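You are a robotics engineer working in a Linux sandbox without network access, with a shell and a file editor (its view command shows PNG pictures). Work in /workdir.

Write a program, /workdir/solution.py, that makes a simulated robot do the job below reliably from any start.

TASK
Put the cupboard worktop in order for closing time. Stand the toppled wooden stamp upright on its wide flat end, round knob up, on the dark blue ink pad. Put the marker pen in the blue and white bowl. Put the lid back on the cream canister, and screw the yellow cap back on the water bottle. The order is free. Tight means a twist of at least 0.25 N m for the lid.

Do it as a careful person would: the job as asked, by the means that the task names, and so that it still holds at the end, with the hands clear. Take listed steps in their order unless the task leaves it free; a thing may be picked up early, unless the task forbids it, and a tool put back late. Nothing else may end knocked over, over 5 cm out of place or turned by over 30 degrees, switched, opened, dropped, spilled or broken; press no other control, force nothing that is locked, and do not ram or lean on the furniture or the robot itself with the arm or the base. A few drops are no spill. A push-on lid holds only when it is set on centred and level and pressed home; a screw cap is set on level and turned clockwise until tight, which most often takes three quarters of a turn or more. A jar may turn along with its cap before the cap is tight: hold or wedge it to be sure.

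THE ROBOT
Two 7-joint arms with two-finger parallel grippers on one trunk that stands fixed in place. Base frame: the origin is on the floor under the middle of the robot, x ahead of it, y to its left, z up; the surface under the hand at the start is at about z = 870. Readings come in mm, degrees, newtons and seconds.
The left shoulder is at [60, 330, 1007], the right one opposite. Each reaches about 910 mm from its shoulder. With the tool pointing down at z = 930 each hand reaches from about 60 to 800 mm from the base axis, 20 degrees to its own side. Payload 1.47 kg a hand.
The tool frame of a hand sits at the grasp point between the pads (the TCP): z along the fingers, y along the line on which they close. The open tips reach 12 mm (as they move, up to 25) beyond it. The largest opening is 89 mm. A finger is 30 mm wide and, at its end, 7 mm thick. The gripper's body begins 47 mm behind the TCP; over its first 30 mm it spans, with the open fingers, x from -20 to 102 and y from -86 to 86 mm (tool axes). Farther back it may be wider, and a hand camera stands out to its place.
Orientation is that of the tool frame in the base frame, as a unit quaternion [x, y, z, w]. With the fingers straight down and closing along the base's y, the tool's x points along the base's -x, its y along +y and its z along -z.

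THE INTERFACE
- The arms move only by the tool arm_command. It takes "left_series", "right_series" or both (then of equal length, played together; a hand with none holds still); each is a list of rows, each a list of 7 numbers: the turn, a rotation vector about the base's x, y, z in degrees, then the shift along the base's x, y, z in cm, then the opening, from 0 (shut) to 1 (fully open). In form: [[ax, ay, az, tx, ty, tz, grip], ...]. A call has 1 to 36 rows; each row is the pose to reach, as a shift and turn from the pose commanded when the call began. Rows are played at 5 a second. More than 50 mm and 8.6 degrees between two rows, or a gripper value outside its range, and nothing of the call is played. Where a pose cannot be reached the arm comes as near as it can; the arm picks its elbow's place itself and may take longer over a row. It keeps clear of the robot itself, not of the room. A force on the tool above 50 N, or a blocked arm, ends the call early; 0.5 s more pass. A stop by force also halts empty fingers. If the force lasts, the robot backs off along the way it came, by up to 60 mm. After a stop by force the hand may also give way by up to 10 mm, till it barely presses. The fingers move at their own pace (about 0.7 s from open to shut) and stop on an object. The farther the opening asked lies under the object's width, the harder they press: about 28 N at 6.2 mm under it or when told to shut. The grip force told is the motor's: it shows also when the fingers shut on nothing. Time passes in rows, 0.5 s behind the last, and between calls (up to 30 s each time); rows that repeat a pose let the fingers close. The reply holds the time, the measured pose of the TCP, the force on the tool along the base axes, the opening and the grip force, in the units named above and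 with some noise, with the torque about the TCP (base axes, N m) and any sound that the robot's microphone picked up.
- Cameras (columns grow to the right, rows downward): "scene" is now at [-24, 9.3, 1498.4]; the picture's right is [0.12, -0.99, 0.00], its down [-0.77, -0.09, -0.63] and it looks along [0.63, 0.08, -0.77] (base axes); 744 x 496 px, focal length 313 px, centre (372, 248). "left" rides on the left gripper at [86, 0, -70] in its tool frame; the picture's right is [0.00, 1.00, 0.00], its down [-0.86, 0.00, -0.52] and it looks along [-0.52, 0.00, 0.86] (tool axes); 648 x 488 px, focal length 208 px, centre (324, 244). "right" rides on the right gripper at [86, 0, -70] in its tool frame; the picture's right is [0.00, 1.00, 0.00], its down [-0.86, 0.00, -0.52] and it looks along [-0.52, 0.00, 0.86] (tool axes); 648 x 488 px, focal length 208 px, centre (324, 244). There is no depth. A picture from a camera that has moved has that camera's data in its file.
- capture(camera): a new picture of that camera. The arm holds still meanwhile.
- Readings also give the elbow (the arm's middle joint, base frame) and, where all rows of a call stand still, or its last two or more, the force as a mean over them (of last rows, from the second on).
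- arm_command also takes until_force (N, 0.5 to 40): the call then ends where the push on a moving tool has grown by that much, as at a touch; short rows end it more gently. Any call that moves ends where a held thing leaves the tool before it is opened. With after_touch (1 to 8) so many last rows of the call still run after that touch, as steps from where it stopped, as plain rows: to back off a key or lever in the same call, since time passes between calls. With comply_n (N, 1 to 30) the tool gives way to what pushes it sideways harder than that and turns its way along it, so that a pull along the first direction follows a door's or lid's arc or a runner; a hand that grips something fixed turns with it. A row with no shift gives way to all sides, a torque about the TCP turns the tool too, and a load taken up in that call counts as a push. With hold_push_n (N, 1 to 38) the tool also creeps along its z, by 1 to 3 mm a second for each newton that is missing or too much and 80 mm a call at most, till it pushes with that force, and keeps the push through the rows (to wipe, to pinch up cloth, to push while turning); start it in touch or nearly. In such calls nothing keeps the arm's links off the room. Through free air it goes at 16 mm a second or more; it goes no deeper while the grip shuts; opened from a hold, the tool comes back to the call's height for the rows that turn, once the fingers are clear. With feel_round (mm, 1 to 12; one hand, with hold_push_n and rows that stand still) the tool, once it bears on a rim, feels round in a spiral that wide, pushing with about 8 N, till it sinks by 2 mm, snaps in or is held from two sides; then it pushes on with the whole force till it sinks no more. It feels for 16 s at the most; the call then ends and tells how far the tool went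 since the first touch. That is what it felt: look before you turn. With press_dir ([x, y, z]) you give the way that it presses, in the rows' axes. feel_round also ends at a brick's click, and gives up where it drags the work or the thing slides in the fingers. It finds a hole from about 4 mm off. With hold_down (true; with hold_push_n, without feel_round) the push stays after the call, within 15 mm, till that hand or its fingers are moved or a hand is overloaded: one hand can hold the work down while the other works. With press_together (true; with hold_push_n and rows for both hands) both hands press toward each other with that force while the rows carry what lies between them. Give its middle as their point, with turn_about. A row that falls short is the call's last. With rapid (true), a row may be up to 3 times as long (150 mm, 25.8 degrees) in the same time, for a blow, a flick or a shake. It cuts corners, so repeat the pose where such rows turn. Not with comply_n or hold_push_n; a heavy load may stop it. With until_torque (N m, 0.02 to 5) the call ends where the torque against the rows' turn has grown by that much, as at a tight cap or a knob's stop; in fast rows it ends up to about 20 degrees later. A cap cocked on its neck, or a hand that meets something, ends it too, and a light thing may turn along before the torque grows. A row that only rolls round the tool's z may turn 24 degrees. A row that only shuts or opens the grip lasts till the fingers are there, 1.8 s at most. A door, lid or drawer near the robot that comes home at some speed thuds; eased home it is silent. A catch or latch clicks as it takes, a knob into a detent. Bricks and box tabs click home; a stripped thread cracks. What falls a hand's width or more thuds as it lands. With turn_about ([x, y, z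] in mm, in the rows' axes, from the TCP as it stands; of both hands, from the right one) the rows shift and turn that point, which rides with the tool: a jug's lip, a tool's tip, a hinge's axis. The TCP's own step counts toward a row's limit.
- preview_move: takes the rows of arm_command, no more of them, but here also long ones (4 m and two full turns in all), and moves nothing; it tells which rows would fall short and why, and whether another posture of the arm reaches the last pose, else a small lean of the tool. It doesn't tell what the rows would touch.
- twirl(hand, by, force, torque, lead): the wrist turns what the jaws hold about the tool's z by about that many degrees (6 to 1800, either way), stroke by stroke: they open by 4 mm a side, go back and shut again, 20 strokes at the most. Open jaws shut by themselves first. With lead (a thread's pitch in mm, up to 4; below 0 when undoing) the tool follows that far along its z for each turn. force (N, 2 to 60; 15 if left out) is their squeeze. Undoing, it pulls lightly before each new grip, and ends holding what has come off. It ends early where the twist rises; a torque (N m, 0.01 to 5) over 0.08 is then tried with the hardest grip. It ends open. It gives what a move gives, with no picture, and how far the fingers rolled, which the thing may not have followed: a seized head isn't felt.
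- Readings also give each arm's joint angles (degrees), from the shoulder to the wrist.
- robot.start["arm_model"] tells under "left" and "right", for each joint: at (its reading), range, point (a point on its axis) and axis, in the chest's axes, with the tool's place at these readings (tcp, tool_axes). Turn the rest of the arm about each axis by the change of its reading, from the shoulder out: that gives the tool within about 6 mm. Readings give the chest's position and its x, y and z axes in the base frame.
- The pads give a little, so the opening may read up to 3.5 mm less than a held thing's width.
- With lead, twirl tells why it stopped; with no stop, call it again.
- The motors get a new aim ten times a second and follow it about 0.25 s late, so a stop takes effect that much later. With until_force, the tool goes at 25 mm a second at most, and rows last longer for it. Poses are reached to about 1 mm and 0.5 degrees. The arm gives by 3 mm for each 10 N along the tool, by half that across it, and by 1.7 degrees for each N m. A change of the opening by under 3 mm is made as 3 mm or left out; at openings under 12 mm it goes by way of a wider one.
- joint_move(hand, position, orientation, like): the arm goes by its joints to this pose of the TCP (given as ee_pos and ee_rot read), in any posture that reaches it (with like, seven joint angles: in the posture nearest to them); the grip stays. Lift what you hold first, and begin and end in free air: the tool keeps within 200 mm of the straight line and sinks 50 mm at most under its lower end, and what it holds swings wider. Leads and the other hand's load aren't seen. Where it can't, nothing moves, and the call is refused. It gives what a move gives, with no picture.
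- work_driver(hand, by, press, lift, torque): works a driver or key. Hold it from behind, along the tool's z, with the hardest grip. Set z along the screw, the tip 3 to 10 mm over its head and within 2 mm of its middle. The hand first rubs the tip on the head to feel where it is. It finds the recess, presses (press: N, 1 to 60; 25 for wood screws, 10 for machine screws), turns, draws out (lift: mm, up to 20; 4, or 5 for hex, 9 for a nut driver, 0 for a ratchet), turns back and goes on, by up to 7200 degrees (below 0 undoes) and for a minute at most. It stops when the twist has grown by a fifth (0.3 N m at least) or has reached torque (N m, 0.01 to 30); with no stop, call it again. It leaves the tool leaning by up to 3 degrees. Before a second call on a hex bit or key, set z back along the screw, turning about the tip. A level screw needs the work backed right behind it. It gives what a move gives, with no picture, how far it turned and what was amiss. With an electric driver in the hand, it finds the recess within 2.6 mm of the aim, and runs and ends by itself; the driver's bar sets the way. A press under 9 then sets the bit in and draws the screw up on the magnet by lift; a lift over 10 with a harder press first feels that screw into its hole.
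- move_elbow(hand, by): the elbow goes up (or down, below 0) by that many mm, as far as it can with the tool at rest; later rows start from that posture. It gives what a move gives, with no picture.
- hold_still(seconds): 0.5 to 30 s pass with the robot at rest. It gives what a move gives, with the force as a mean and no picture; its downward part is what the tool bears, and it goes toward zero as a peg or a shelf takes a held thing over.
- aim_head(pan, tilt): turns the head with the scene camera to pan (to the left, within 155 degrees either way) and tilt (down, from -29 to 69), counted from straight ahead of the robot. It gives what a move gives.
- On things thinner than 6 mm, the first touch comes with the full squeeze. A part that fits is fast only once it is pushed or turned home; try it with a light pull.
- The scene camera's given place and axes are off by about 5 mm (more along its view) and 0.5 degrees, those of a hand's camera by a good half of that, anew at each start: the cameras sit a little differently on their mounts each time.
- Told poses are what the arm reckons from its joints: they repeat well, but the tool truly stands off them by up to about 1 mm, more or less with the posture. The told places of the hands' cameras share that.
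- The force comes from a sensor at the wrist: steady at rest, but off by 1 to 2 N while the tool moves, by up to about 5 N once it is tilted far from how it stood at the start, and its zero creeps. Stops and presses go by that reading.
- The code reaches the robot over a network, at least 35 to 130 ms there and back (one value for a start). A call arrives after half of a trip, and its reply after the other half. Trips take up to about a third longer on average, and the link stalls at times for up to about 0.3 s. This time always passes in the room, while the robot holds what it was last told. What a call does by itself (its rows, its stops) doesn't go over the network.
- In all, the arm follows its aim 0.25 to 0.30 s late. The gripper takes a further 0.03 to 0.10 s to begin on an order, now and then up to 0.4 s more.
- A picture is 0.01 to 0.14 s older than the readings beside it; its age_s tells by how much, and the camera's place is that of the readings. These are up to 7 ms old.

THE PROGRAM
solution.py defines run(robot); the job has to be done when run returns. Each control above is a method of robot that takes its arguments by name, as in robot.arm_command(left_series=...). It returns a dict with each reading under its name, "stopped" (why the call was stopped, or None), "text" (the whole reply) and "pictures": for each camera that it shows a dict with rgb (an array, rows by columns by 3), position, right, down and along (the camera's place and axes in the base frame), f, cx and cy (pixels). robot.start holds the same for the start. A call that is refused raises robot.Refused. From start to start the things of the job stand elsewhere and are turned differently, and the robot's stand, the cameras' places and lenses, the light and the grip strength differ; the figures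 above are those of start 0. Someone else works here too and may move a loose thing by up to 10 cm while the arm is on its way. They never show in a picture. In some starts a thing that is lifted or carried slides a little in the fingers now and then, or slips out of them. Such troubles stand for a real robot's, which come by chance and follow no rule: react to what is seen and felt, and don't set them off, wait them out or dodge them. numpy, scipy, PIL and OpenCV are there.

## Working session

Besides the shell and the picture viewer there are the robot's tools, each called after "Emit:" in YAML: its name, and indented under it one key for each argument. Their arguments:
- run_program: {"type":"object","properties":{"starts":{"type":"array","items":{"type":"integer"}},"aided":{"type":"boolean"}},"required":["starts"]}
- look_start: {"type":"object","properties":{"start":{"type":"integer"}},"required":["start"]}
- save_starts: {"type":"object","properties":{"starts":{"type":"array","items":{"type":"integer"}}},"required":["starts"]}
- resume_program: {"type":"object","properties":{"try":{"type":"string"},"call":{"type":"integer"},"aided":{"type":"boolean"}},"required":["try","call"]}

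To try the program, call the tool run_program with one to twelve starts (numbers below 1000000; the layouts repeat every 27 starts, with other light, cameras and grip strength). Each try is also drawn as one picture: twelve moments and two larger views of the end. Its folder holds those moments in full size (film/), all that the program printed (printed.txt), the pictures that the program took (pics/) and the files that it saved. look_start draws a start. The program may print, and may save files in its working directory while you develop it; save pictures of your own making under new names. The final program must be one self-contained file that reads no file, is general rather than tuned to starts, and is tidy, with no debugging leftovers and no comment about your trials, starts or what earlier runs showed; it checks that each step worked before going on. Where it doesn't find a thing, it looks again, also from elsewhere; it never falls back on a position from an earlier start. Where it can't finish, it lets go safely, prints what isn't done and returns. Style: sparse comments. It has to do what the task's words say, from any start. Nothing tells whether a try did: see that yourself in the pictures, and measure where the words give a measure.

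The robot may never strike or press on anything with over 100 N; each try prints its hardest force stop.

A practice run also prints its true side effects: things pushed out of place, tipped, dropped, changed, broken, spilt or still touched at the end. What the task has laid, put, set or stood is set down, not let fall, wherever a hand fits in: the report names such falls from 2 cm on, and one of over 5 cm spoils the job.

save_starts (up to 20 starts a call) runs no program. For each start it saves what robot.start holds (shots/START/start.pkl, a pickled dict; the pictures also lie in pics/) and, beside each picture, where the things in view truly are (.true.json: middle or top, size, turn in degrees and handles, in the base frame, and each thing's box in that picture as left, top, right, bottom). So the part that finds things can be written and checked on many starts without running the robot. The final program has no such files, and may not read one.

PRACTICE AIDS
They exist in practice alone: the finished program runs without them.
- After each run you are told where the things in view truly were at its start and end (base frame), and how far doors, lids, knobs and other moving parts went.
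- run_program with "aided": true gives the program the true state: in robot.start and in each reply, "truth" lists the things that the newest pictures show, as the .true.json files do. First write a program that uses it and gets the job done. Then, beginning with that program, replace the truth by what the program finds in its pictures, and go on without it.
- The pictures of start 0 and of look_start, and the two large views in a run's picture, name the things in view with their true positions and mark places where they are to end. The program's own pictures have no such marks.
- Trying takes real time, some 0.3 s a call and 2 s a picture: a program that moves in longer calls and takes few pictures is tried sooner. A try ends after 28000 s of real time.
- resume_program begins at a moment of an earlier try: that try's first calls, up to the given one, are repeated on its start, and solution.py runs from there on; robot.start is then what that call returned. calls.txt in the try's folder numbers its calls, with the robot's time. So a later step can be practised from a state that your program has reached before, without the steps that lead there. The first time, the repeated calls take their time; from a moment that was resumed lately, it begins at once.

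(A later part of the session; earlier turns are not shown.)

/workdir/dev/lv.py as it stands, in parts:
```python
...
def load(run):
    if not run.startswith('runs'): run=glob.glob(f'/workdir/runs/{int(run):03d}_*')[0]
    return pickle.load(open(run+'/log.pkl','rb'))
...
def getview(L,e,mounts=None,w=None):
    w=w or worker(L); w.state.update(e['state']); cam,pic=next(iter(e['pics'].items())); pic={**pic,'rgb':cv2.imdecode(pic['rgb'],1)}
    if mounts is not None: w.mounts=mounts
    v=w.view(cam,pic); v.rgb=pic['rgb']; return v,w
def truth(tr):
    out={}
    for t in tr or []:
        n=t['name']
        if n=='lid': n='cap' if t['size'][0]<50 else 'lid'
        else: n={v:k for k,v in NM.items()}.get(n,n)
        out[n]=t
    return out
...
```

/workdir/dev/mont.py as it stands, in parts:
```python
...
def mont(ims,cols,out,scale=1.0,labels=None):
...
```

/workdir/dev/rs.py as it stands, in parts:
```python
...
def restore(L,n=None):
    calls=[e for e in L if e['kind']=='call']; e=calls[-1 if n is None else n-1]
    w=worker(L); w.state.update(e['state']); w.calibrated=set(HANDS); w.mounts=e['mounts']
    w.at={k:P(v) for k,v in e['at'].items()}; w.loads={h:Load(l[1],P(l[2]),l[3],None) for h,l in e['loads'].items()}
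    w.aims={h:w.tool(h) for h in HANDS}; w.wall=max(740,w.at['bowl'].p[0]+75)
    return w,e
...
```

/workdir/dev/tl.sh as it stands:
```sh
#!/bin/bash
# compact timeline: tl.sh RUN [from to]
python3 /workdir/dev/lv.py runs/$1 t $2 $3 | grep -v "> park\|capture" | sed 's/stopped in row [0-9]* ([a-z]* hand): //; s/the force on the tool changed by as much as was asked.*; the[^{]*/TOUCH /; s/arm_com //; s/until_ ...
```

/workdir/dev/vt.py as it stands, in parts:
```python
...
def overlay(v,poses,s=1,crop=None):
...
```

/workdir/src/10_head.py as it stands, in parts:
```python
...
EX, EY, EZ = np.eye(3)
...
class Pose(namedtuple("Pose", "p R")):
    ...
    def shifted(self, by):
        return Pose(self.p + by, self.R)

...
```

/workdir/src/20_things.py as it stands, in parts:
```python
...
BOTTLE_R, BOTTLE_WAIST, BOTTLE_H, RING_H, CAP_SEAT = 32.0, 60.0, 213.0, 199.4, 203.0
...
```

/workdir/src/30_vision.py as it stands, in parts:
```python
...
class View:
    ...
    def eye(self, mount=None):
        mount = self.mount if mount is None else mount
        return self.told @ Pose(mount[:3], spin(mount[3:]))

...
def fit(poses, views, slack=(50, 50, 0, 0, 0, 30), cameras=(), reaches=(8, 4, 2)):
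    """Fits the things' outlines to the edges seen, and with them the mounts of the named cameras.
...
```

```bash
cd /workdir && dev/tl.sh 020_start1 52 66; cat > /tmp/t.py <<'P'
import sys; sys.path.insert(0,'/workdir/dev')
from rs import *
ims=[];tags=[]
for run in ('020_start1','020_start13','020_start24','020_start8','019_start2','019_start3'):
    L=load('runs/'+run); calls=[e for e in L if e['kind']=='call']
    tw=next(i for i,e in enumerate(calls) if e['control']=='twirl')
    n=next(i for i in range(tw,len(calls)) if calls[i]['pics'])+1
    w,e=restore(L,n); v,w=getview(L,e,None,w)
    poses = {"bottle": w.at["bottle"], "cap": w.at["bottle"].shifted(EZ * CAP_SEAT)}
    poses, quality = fit(poses, [v], (6, 6, 4, 5, 5, 0))
    T=truth(e['reply']['truth']); print(run,n,calls[tw]['reply']['stopped'],calls[tw]['reply'].get('fingers rolled'),T.get('cap',{}).get('centre'),T.get('bottle',{}).get('centre'),poses['bottle'](EZ*RING_H),poses['cap'].p,v.eye().p)
    ims.append(overlay(v,poses,4,(poses['cap'].p,50))); tags.append(run)
mont(ims,3,'/tmp/m.png',1,tags)
P
python3 /tmp/t.py
```

```text
 52 t  96.1 l [586.7 116.0 1154.0] F[0.1 0.0 0.2] op31.1   
 53 t 101.2 l [591.5 146.6 1152.8] F[-0.2 0.3 0.3] op31.1   
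      load [-1.7 -0.2 28.5] [-127.1 -127.5    0. ] cap [ 591.3  148.2 1130.8] err [ 0.3  1.2 -1.2] lean 0.2 0
      located bottle [598.8 122.8 976.5] err [-0.2  0.8 -0.5]
 57 t 103.5 l [598.7 121.0 1123.5] F[-0.3 0.0 -0.4] op31.1   
 58 t 106.8 l [598.8 121.2 1103.6] F[0.2 0.9 0.9] op31.1 uf=4 TOUCH 
 59 t 133.3 twirl l [599.0 121.9 1100.7] F[-0.1 0.3 0.1] op47.4 by=720 the twist at the wrist rose to the torque asked for {'fingers rolled': 249.0 's
 60 t 134.4 l [599.0 121.9 1100.7] F[-0.1 0.2 -0.1] op47.4   
 61 t 136.1 l [598.9 121.7 1135.7] F[-0.3 0.1 0.2] op47.4   
 63 t 139.0 l [598.7 121.7 1100.3] F[0.1 -0.1 0.1] op47.4 uf=4  
 64 t 170.6 twirl l [598.3 122.2 1109.9] F[0.1 0.4 0.0] op31.1 by=-900 it has come off its thread and is still held {'fingers rolled': -421.0 'strokes
 65 t 171.7 l [598.3 122.2 1110.0] F[0.1 0.3 -0.1] op31.1   
      TROUBLE screw_cap the cap did not screw down tight
      TROUBLE cap_bottle the cap did not screw down tight
   > recover
 66 t 173.8 l [598.4 122.2 1149.7] F[-0.1 0.4 0.2] op31.1   
020_start1 62 the twist at the wrist rose to the torque asked for 249.0 [599.0, 122.0, 1080.0] [599.0, 122.0, 977.0] [ 598.   126.  1069.4] [ 598.3  123.5 1074.9] [ 607.8   68.7 1068.4]
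020_start13 57 the twist at the wrist rose to the torque asked for 244.0 [549.0, 8.0, 1080.0] [549.0, 8.0, 977.0] [ 546.    17.4 1067.3] [ 548.6    9.4 1074.1] [ 568.5  -53.6 1079.9]
020_start24 54 the twist at the wrist rose to the torque asked for 239.0 [589.0, 67.0, 1080.0] [589.0, 68.0, 977.0] [ 589.5   67.6 1069.8] [ 587.7   69.  1073.7] [ 614.1    8.7 1067.9]
020_start8 52 the twist at the wrist rose to the torque asked for 257.0 [385.0, 53.0, 1080.0] [385.0, 53.0, 976.0] [ 385.1   51.3 1069.7] [ 385.6   52.2 1073.5] [ 396.9  120.9 1069.2]
019_start2 52 the twist at the wrist rose to the torque asked for 259.0 [375.0, -264.0, 1080.0] [374.0, -264.0, 977.0] [ 373.1 -268.9 1069.6] [ 373.6 -265.6 1074.2] [ 385.9 -202.4 1065.4]
019_start3 52 the twist at the wrist rose to the torque asked for 234.0 [653.0, -247.0, 1080.0] [653.0, -247.0, 977.0] [ 655.  -250.1 1070.1] [ 653.3 -247.2 1073.2] [ 614.5 -180.8 1067. ]
```

View /tmp/m.png

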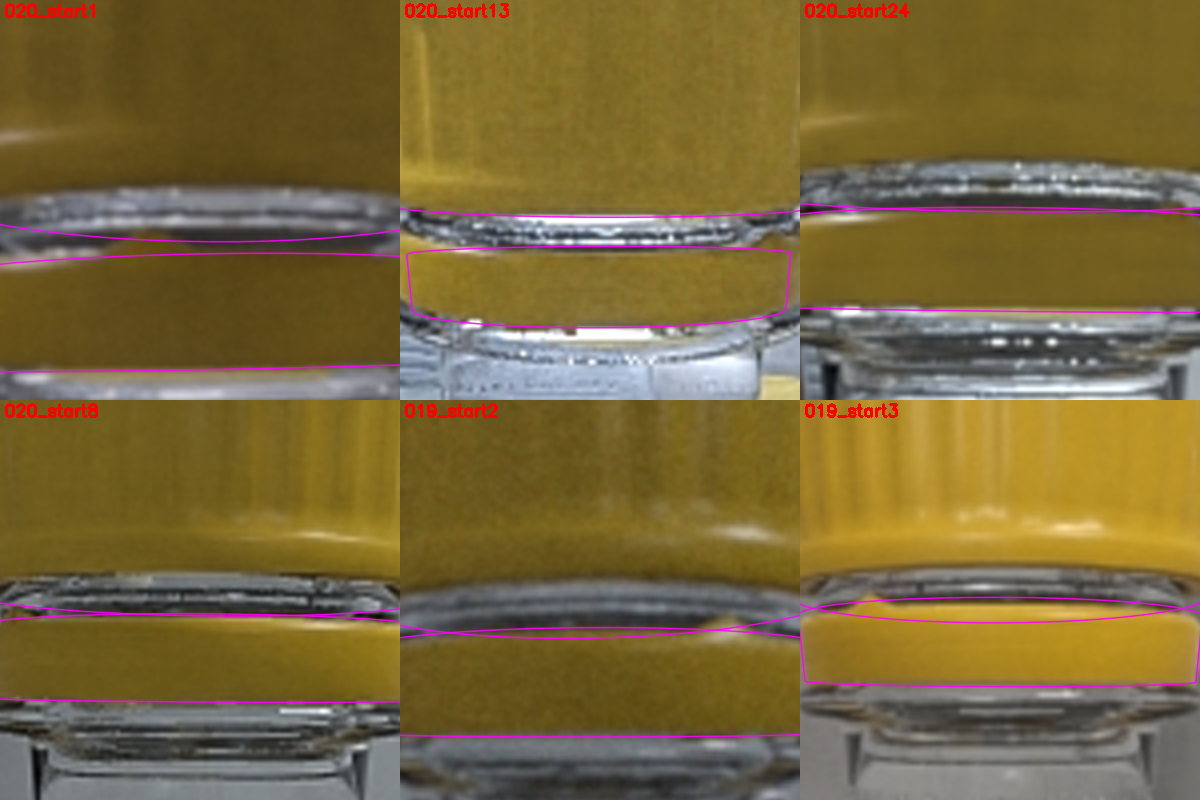

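```bash
cd /workdir; wc -l src/*; cat src/10_head.py src/20_things.py
```

```text
  107 src/10_head.py
  107 src/20_things.py
  245 src/30_vision.py
  143 src/40_arm.py
  186 src/45_plan.py
  194 src/48_tasks.py
  304 src/50_worker.py
  334 src/60_jobs.py
 1620 total
"""Tidy the worktop: cap on the bottle, lid on the canister, pen in the bowl, stamp on the pad.

Lengths are in mm and angles in degrees, in the base frame unless named otherwise.
"""
from collections import namedtuple
from copy import copy
from itertools import product

import cv2
import numpy as np
from scipy.optimize import least_squares
from scipy.spatial.transform import Rotation

HANDS = ("left", "right")
OTHER = {"left": "right", "right": "left"}
SIDE = {"left": 1.0, "right": -1.0}
TOP = 870.0
SPAN = 88.9
EX, EY, EZ = np.eye(3)
DOWN = np.diag([-1.0, 1.0, -1.0])


class Trouble(Exception):
    """A step did not work as it should."""


# ---------------------------------------------------------------- geometry

def spin(vector):
    return Rotation.from_rotvec(vector, degrees=True).as_matrix()


def turn_between(a, b):
    return Rotation.from_matrix(b @ np.swapaxes(a, -1, -2)).as_rotvec(degrees=True)


def heading(angle):
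    return np.array([np.cos(np.radians(angle)), np.sin(np.radians(angle)), 0.0])


def bearing(vector):
    return np.degrees(np.arctan2(vector[1], vector[0]))


def wrap(angle):
    return (angle + 180.0) % 360.0 - 180.0


def ramp(x, low, high):
    return np.clip((x - low) / (high - low), 0.0, 1.0)


def apart(a, b):
    return float(np.hypot(a[0] - b[0], a[1] - b[1]))


def at_height(p, z):
    return np.array([p[0], p[1], z], float)


class Pose(namedtuple("Pose", "p R")):
    def __call__(self, points):
        return np.asarray(points, float) @ self.R.T + self.p

    def __matmul__(self, other):
        return Pose(self(other.p), self.R @ other.R)

    def inverse(self):
        return Pose(-self.p @ self.R, self.R.T)

    def shifted(self, by):
        return Pose(self.p + by, self.R)

    def upright(self, z):
        return Pose(at_height(self.p, z), spin(EZ * bearing(self.R[:, 0])))

    def near(self, other, distance, angle):
        return np.linalg.norm(self.p - other.p) < distance and np.linalg.norm(turn_between(self.R, other.R)) < angle

    @property
    def lean(self):
        return np.degrees(np.arccos(np.clip(self.R[2, 2], -1.0, 1.0)))


def backed(pose, by):
    return pose.shifted(-by * pose.R[:, 2])


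def tip_depth(opening):
    """How far the fingertips reach beyond the TCP at this opening."""
    return np.sqrt(55.0 ** 2 - (opening / 2 - 9.0) ** 2) - 30.0


def lathe(profile, n=48):
    angles = np.arange(n) * 360.0 / n
    return np.array([heading(a) * r + EZ * z for r, z in profile for a in angles])


def lattice(xs, ys, zs):
    return np.array(list(product(xs, ys, zs)), float)


def outward(points):
    flat = points * [1, 1, 0]
    return flat / np.linalg.norm(flat, axis=1, keepdims=True)


# ---------------------------------------------------------------- the things

# A cue is a set of points that show a colour (or lack it, with sign -1); an outline is a convex
# part whose edge is looked for. A rest is a way in which the thing can lie on a flat top.
Cue = namedtuple("Cue", "colour points sign normals", defaults=(1, None))
Outline = namedtuple("Outline", "colour points sign", defaults=(1,))
Kind = namedtuple("Kind", "cues outlines symmetry rests solids")

STANDING = Pose(np.zeros(3), np.eye(3))
CAP_R, CAP_H = 15.6, 12.8
BOTTLE_R, BOTTLE_WAIST, BOTTLE_H, RING_H, CAP_SEAT = 32.0, 60.0, 213.0, 199.4, 203.0
CANISTER_R, CANISTER_H = 53.0, 135.0
LID_R, LID_H, LID_CROWN, LID_SEAT = 56.0, 44.0, 25.0, 122.0
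PAD_H = 13.0
PEN_R, PEN_HALF = 9.0, 67.5
BOWL_R, BOWL_H = 75.0, 68.0
BOWL_INSIDE = np.array([(0, 11), (28, 12), (42, 20), (55, 32), (65, 47), (72, 68)], float)
KNOB = np.array([0.0, 0.0, 61.0])
HOMES = {"cap": "bottle", "lid": "canister", "pen": "bowl", "stamp": "pad"}


def disc(radius, z):
    return np.vstack([lathe([(radius, z)], 14), lathe([(radius / 2, z)], 6)])


def wall(colour, profile, sink=0.0):
    points = lathe(profile, 20)
    return Cue(colour, points, 1, outward(points) - EZ * sink)


def faces(colour, parts):
    return Cue(colour, np.vstack([points for _, points in parts]), 1,
               np.vstack([np.tile(normal, (len(points), 1)) for normal, points in parts]))


def along_x(points):
    return points[:, [2, 0, 1]]


KINDS = {
    "cap": Kind(
        [Cue("yellow", disc(11, 12)), Cue("yellow", lathe([(25, 7)], 16), -1)],
        [Outline("yellow", lathe([(CAP_R, 0), (CAP_R, 11.6), (14.8, CAP_H)]))],
        0, [STANDING], [("post", CAP_R, 0, CAP_H)]),
    "bottle": Kind(
        [wall("trace", [(15, RING_H)], -0.3), Cue("warm", lathe([(29, RING_H)], 16), -1),
         Cue("water", lathe([(12, 112), (12, 126), (10, 140)], 5)),
         Cue("warm", lathe([(14, 70), (14, 105)], 5), -1)],
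        [Outline("yellow", lathe([(15.7, RING_H - 2.1), (15.7, RING_H + 2.1)]))],
        0, [STANDING], [("post", BOTTLE_R, 0, 150), ("post", 25, 150, 175), ("post", 17, 175, 218)]),
    "canister": Kind(
        [Cue("inside", disc(44, CANISTER_H)), Cue("inside", lathe([(61, CANISTER_H)], 20), -1)],
        [Outline("inside", lathe([(51.3, CANISTER_H - 1.2)]))],
        0, [STANDING], [("post", CANISTER_R, 0, CANISTER_H)]),
    "lid": Kind(
        [Cue("cream", lathe([(46, 20), (34, 22)], 12)), Cue("wood", disc(5, 39))],
        [Outline("cream", lathe([(54.9, -0.5), (55, 14.5), (53.3, 18), (49.3, 20.6)])),
         Outline("wood", lathe([(8.6, 34.6), (11.1, 38.6), (8.6, 42.6)], 24))],
        0, [STANDING], [("post", LID_R, 0, LID_CROWN), ("post", 11, LID_CROWN, LID_H)]),
    "pad": Kind(
        [Cue("navy", lattice((-43, -22, 0, 22, 43), (-28, -10, 10, 28), [PAD_H])),
         Cue("navy", np.vstack([lattice((-40, -20, 0, 20, 40), (-44, 44), [8]),
                                lattice((-59, 59), (-26, -9, 9, 26), [8])]), -1)],
        [Outline("navy", lattice((-49.1, 49.1), (-34, 34), (1.5, 10)))],
        180, [STANDING], [("box", (-50, -35, 0), (50, 35, PAD_H))]),
    "bowl": Kind(
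        [wall("blue", [(68, 48), (73, 60)], 0.6), Cue("ivory", disc(55, BOWL_H)),
         Cue("ivory", lathe([(88, BOWL_H)], 20), -1)],
        [Outline("ivory", lathe([(73, BOWL_H - 0.5)]))],
        0, [STANDING], [("shell", BOWL_INSIDE)]),
    "pen": Kind(
        [Cue("dark", lattice((23, 33, 43, 53, 62), (-4, 4), [0])),
         Cue("light", lattice((-54, -42, -30, -18, -6, 8), (-3, 3), [2])),
         Cue("dark", np.vstack([lattice((25, 42, 60), (-19, 19), [0]), [[80, 0, 0]]]), -1),
         Cue("light", lattice((-50, -25, 0), (-16, 16), [0]), -1)],
        [Outline("black", along_x(lathe([(9, 19), (9, 66)], 12))),
         Outline("black", along_x(lathe([(8.2, -67), (8.2, -59)], 12)))],
        360, [Pose(EZ * PEN_R, np.eye(3))], [("box", (-PEN_HALF, -9, -9), (PEN_HALF, 9, 9))]),
    "stamp": Kind(
        [Cue("wood", np.vstack([lattice((-9, 0, 9), [0], (52, 60)), lattice([0], [0], (26, 35, 44, 72))])),
         faces("grain", [(EZ, lattice((-26, -17, 17, 26), (-9, 9), [18]))]
               + [(s * EX, lattice([s * 31], (-8, 8), (7, 14))) for s in (-1, 1)]
               + [(s * EY, lattice((-28, -14, 14, 28), [s * 16], [16.5])) for s in (-1, 1)]),
         Cue("wood", np.vstack([lattice((-24, 24), [0], (48, 62, 76)), lattice((-12, 12), [0], [90]),
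                                lattice((-40, 40), [0], (5, 15))]), -1)],
        [Outline("wood", lattice((-30.8, 30.8), (-15.5, 15.5), (14.6, 17.6))),
         Outline("wood", lathe([(7.3, 37), (14.7, 57), (15.3, 63), (13.6, 69), (7.8, 74.5), (1, 77)], 16))],
        360, [Pose(EZ * 16, spin(EX * 90)), STANDING, Pose(EZ * 31, spin(EY * 104))],
        [("box", (-31, -16, 0), (31, 16, 18)), ("box", (-15, -15, 18), (15, 15, 78))]),
    "spray": Kind(
        [Cue("green", lattice((-5, 5), [0], (216, 226))),
         Cue("leafy", lattice((-36, -18, 0, 18, 36), [0], (20, 42, 64))),
         Cue("leafy", lattice((-72, 72), [0], (30, 60)), -1),
         Cue("pale", lattice((-15, 0, 15), [0], (125, 145, 165)))],
        [], 180, [STANDING],
        [("box", (-52, -32, 0), (52, 32, 150)), ("box", (-66, -24, 150), (66, 24, 272))]),
    "roll": Kind(
        [Cue("wrapper", lattice((-80, -55, -28, 0, 28, 55, 80), (-14, 0, 14), [28])),
         Cue("green", lattice((-60, -30, 0, 30, 60), (-20, 0, 20), [28])),
         Cue("wrapper", np.vstack([lattice((-60, 0, 60), (-44, 44), [28]), lattice((-110, 110), [0], [28])]), -1)],
        [], 180, [STANDING], [("box", (-97, -28, 0), (97, 28, 56))]),
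    "fingers": Kind(
        [], [Outline("black", np.vstack([lattice((-15.4, 14), [side * 44.95], (11.8, -18)),
                                         lattice([14], [side * 52.7], (11.8, 2))])) for side in (-1, 1)], 0, [], []),
}
```

```bash
cd /workdir; cat src/30_vision.py
```

```text
# ---------------------------------------------------------------- vision

def colour_layers(rgb):
    """Soft masks of the colours that matter, balanced on the grey top and walls."""
    image = cv2.GaussianBlur(np.asarray(rgb, np.float32), (0, 0), 0.7)
    grey = image[::4, ::4].reshape(-1, 3) + 1.0
    grey = grey[(grey.mean(1) > 45) & (grey.mean(1) < 220)]
    tint = np.log(grey / grey.mean(1, keepdims=True))
    cast = np.median(tint, 0)
    for width in (0.06, 0.03, 0.02):
        near = np.abs(tint - cast).max(1) < width
        cast = np.median(tint[near], 0) if near.any() else cast
    image = image / (np.exp(cast) * np.median(grey.mean(1))).astype(np.float32)
    log = np.log(image + 0.06)
    red, blue, shine = log[..., 0] - log[..., 1], log[..., 2] - log[..., 1], image.mean(2)
    small = cv2.resize(np.clip(shine * 100, 0, 255).astype(np.uint8), None, fx=0.25, fy=0.25)
    around = cv2.resize(cv2.medianBlur(small, 21), shine.shape[::-1]).astype(np.float32) / 100
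    contrast = shine / (around + 0.01)
    plain = ramp(np.hypot(red, blue), 0.22, 0.12)
    green = ramp(red, -0.15, -0.35) * ramp(blue, -0.1, -0.3)
    warm = ramp(red, -0.08, 0.0)
    dark = ramp(contrast, 0.7, 0.42) * plain
    yellow = ramp(blue, -0.11, -0.42) * warm * ramp(-blue - 2.0 * red, -0.03, 0.05)
    wood = ramp(red, 0.04, 0.11) * ramp(red - blue, 0.09, 0.22) * ramp(2.6 * red + blue, 0.0, 0.08)
    return {
        "yellow": yellow,
        "trace": cv2.blur(cv2.dilate(yellow, np.ones((3, 3))), (3, 3)),
        "warm": ramp(blue, -0.16, -0.3),
        "water": 0.15 + 0.85 * ramp(blue - red, 0.02, 0.09) * ramp(blue, 0.3, 0.2) * ramp(blue, -0.06, -0.02),
        "leafy": cv2.dilate(green, np.ones((5, 5))),
        "wood": wood,
        "grain": 0.15 + 0.85 * cv2.dilate(wood, np.ones((3, 3))),
        "navy": ramp(blue, 0.13, 0.3) * ramp(red, -0.4, -0.25),
        "blue": ramp(blue, 0.15, 0.35) * ramp(red, -0.12, -0.32),
        "cream": ramp(blue, -0.04, -0.095) * ramp(blue, -0.27, -0.19) * ramp(shine, 0.3, 0.45),
        "ivory": ramp(cv2.GaussianBlur(blue, (0, 0), 0.8), -0.012, -0.052) * ramp(blue, -0.27, -0.19),
        "inside": np.maximum(ramp(blue, -0.15, -0.26) * ramp(red, 0.04, 0.1) * ramp(shine, 0.95, 0.7),
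                             ramp(shine, 0.25, 0.15)),
        "pale": ramp(shine, 0.5, 0.9) * plain,
        "light": ramp(contrast, 0.95, 1.25) * plain,
        "wrapper": np.maximum(green, dark),
        "green": green,
        "dark": dark,
        "black": 2.0 - 2.0 * np.minimum(shine, 1.5),
    }


def sample(image, uv, border=0.0):
    flat = np.nan_to_num(uv.reshape(-1, 2), nan=-9.0).clip(-9, 9999).astype(np.float32) - 0.5
    count = len(flat)
    grid = np.resize(flat, (-(-count // 1000), 1000, 2))
    values = cv2.remap(image, grid, None, cv2.INTER_LINEAR, borderValue=border)
    return values.ravel()[:count].reshape(uv.shape[:-1])


class View:
    """A picture with its camera; `mount` corrects the camera's told place (shift, turn)."""

    def __init__(self, camera, picture, mount):
        self.camera, self.mount, self.focal = camera, mount, picture["f"]
        self.centre = np.array([picture["cx"], picture["cy"]])
        axes = np.array([picture["right"], picture["down"], picture["along"]], float).T
        self.told = Pose(np.array(picture["position"], float), Rotation.from_matrix(axes).as_matrix())
        self.layers = colour_layers(picture["rgb"])
        self.free = np.ones(picture["rgb"].shape[:2], np.float32)

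    def hiding(self, parts):
        """The same view, but for what these convex sets of points cover."""
        hidden = np.zeros(self.free.shape, np.uint8)
        for part in parts:
            uv = self.pixels(part)
            uv = uv[np.isfinite(uv[:, 0])].clip(-3000, 3000)
            if len(uv) > 2:
                cv2.fillConvexPoly(hidden, cv2.convexHull(uv.astype(np.int32)), 1)
        view = copy(self)
        view.free = self.free * (1 - cv2.dilate(hidden, np.ones((9, 9), np.uint8)))
        return view

    def eye(self, mount=None):
        mount = self.mount if mount is None else mount
        return self.told @ Pose(mount[:3], spin(mount[3:]))

    def pixels(self, points, mount=None):
        eye = self.eye(mount)
        local = (points - eye.p) @ eye.R
        depth = np.where(local[..., 2:] > 5, local[..., 2:], np.nan)
        return self.centre + self.focal * local[..., :2] / depth


def support(cues, places, turns, views):
    """How well each view bears out each pose, from 0 to 1; NaN where it does not show the place."""
    table = np.ones((len(views), len(places)))
    for cue in cues:
        points = places[:, None] + cue.points @ np.swapaxes(turns, 1, 2)
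        for row, view in zip(table, views):
            uv = view.pixels(points)
            wanted = np.ones(points.shape[:2])
            if cue.normals is not None:
                ray = view.eye().p - points
                facing = np.sum(ray * (cue.normals @ np.swapaxes(turns, 1, 2)), 2)
                wanted = (facing > 0.1 * np.linalg.norm(ray, axis=2)) * 1.0
            weight = wanted * sample(view.free, uv)
            share = np.sum(weight * sample(view.layers[cue.colour], uv), 1) / (weight.sum(1) + 1e-6)
            share = share if cue.sign > 0 else (1.0 - share) ** 2
            row *= np.where(weight.sum(1) > 0.5 * wanted.sum(1), share, np.where(wanted.any(1), np.nan, 0.35))
    return table


def agreement(table):
    """The views' joint support, the best counting most as glare or other things may spoil some; and their weight."""
    ranked = -np.sort(-np.sqrt(table), 0)
    weights = 0.62 ** np.arange(len(table))[:, None] * np.isfinite(ranked)
    return np.nansum(ranked * weights, 0) / (0.5 + 0.5 * np.maximum(weights.sum(0), 1)), weights.sum(0)


def score(name, pose, views):
    value, seen = agreement(support(KINDS[name].cues, pose.p[None], pose.R[None], views))
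    return float(value[0] * (0.5 + 0.5 / max(seen[0], 1))), bool(seen[0])


def search(name, views, area, floor, room):
    """For each of its rests, the best pose of a thing at height `floor` in the free room of area (x0, x1, y0, y1)."""
    kind = KINDS[name]
    step = 4.0 if kind.symmetry == 0 else 7.0
    grid = lattice(np.arange(area[0], area[1], step), np.arange(area[2], area[3], step), [floor])
    yaws = np.arange(0, max(kind.symmetry, 1), 15.0)
    found = []
    for rest in kind.rests:
        first = kind.cues[0]
        anchor = rest(first.points.mean(0))
        spots = grid + EZ * anchor[2]
        if kind.symmetry == 0:
            hint = support([first._replace(points=first.points[::2], normals=None)],
                           grid + rest.p, rest.R[None], views)
        else:
            blot = Cue(first.colour, lathe([(5, 0)], 5))
            hint = support([blot], spots, np.eye(3)[None], views)
        hint = agreement(hint)[0]
        order = np.argsort(-hint)[:6000 if kind.symmetry == 0 else 1500]
        spots = spots[order[hint[order] > 0.15]]
        spots = spots[room.gap(spots * [1, 1, 0] + EZ * (floor + 6), 0) > 2]
        if not len(spots):
            continue

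        def rate(spots, yaws):
            turns = spin(yaws[:, None] * EZ)
            places = spots + turns @ (rest.p - anchor)
            return agreement(support(kind.cues, places, turns @ rest.R, views))[0], places, turns @ rest.R

        tried, angles = np.repeat(spots, len(yaws), 0), np.tile(yaws, len(spots))
        values, peaks = rate(tried, angles)[0], []
        for _ in range(4):
            best = np.argmax(values)
            spot, yaw = tried[best], angles[best]
            for size in (3.0, 1.5):
                steps = lattice(*[np.arange(-2, 3) * size] * 2, np.arange(-2, 3) * size * 1.5 * bool(kind.symmetry))
                fine, places, turns = rate(spot + steps * [1, 1, 0], yaw + steps[:, 2])
                k = np.argmax(fine)
                spot, yaw = spot + steps[k] * [1, 1, 0], yaw + steps[k, 2]
            peaks.append((fine[k], Pose(places[k], turns[k])))
            values[np.linalg.norm(tried - tried[best], axis=1) < 20] = -1
        found.append(max(peaks, key=lambda peak: peak[0])[1])
    return found


def edges(outline, pose, view, reach):
    """Model points on the outline, their image normals, and where the picture has that edge."""
    uv = view.pixels(pose(outline.points))
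    if not np.isfinite(uv).all():
        return None
    ring = cv2.convexHull(uv.astype(np.float32), returnPoints=False).ravel()
    ring = np.append(ring, ring[0])
    run = np.r_[0, np.cumsum(np.linalg.norm(np.diff(uv[ring], axis=0), axis=1))]
    count = int(np.clip(run[-1] / 3, 8, 60))
    marks = (np.arange(count) + 0.5) * run[-1] / count
    side = np.searchsorted(run, marks) - 1
    part = ((marks - run[side]) / np.diff(run)[side])[:, None]
    points = outline.points[ring[side]] * (1 - part) + outline.points[ring[side + 1]] * part
    tangent = uv[ring[side + 1]] - uv[ring[side]]
    normal = tangent[:, ::-1] * [1, -1] / np.linalg.norm(tangent, axis=1, keepdims=True)
    spot = view.pixels(pose(points))
    normal *= np.sign(np.sum(normal * (spot - uv.mean(0)), 1, keepdims=True))
    reach = np.clip(reach * view.focal / np.linalg.norm(pose.p - view.told.p), 2.0, 25.0)
    offsets = np.arange(-reach - 1.5, reach + 1.6, 0.25)
    line = spot[:, None] + offsets[:, None] * normal[:, None]
    profile = sample(view.layers[outline.colour], line) * outline.sign
    clear = sample(view.free, line)
    drop = (profile[:, :-12] - profile[:, 12:]) * (np.minimum(clear[:, :-12], clear[:, 12:]) > 0.99)
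    middle = offsets[6:-6]
    best = np.argmax(drop * (1 - 0.4 * (middle / reach) ** 2), 1)
    rows = np.arange(count)
    slope = np.maximum(-np.diff(profile, axis=1), 0)[rows[:, None], best[:, None] + np.arange(12)]
    offset = offsets[best] + 0.25 * (slope @ (np.arange(12) + 0.5)) / (slope.sum(1) + 1e-9)
    good = drop[rows, best] > 0.4
    level = np.sum(normal * spot, 1) + offset
    return points[good], normal[good], level[good], np.sum(sample(view.free, spot) > 0.99)


def fit(poses, views, slack=(50, 50, 0, 0, 0, 30), cameras=(), reaches=(8, 4, 2)):
    """Fits the things' outlines to the edges seen, and with them the mounts of the named cameras.

    slack says how far each part of a pose (shift, turn) may be off. Returns the poses and, for
    each, the share of its outline that was found in place.
    """
    names = list(poses)
    slack = np.array(slack, float)
    free = [np.flatnonzero(slack * [1, 1, 1, 1, 1, bool(KINDS[n].symmetry)]) for n in names]
    cuts = np.cumsum([len(f) for f in free] + [6] * len(cameras))
    mounts = [next(v.mount for v in views if v.camera == c) for c in cameras]
    spread = np.concatenate([slack[f] for f in free] + [[3, 3, 3, 0.4, 0.4, 0.4]] * len(cameras))
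    x = np.concatenate([np.zeros(len(f)) for f in free] + mounts)

    def unpack(x):
        pieces, moved = np.split(x, cuts[:-1]), {}
        for name, index, piece in zip(names, free, pieces):
            change = np.zeros(6)
            change[index] = piece
            moved[name] = Pose(poses[name].p + change[:3], spin(change[3:]) @ poses[name].R)
        return moved, dict(zip(cameras, pieces[len(names):]))

    def misses(x):
        moved, mount = unpack(x)
        return [np.sum(normal * view.pixels(moved[name](points), mount.get(view.camera)), 1) - level
                for name, view, (points, normal, level, _) in seen]

    def cost(x):
        miss = np.nan_to_num(np.concatenate(misses(x)))
        return np.r_[miss / np.sqrt(1 + np.abs(miss) / soft), x / spread]

    for reach in reaches:
        moved, soft = unpack(x)[0], reach / 8
        seen = [(n, v, edges(o, moved[n], v, reach)) for n in names for v in views for o in KINDS[n].outlines]
        seen = [item for item in seen if item[2] is not None]
        if not seen:
            return poses, dict.fromkeys(names, 0.0)
        x = least_squares(cost, x, x_scale=np.minimum(spread, 3), diff_step=None, max_nfev=12).x
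        for mount, new in zip(mounts, unpack(x)[1].values()):
            mount[:] = new
    hits, total = dict.fromkeys(names, 0), dict.fromkeys(names, 1)
    for (name, _, found), miss in zip(seen, misses(x)):
        hits[name] += np.sum(np.abs(miss) < 1.2)
        total[name] += found[3]
    return unpack(x)[0], {n: hits[n] / total[n] for n in names}
```

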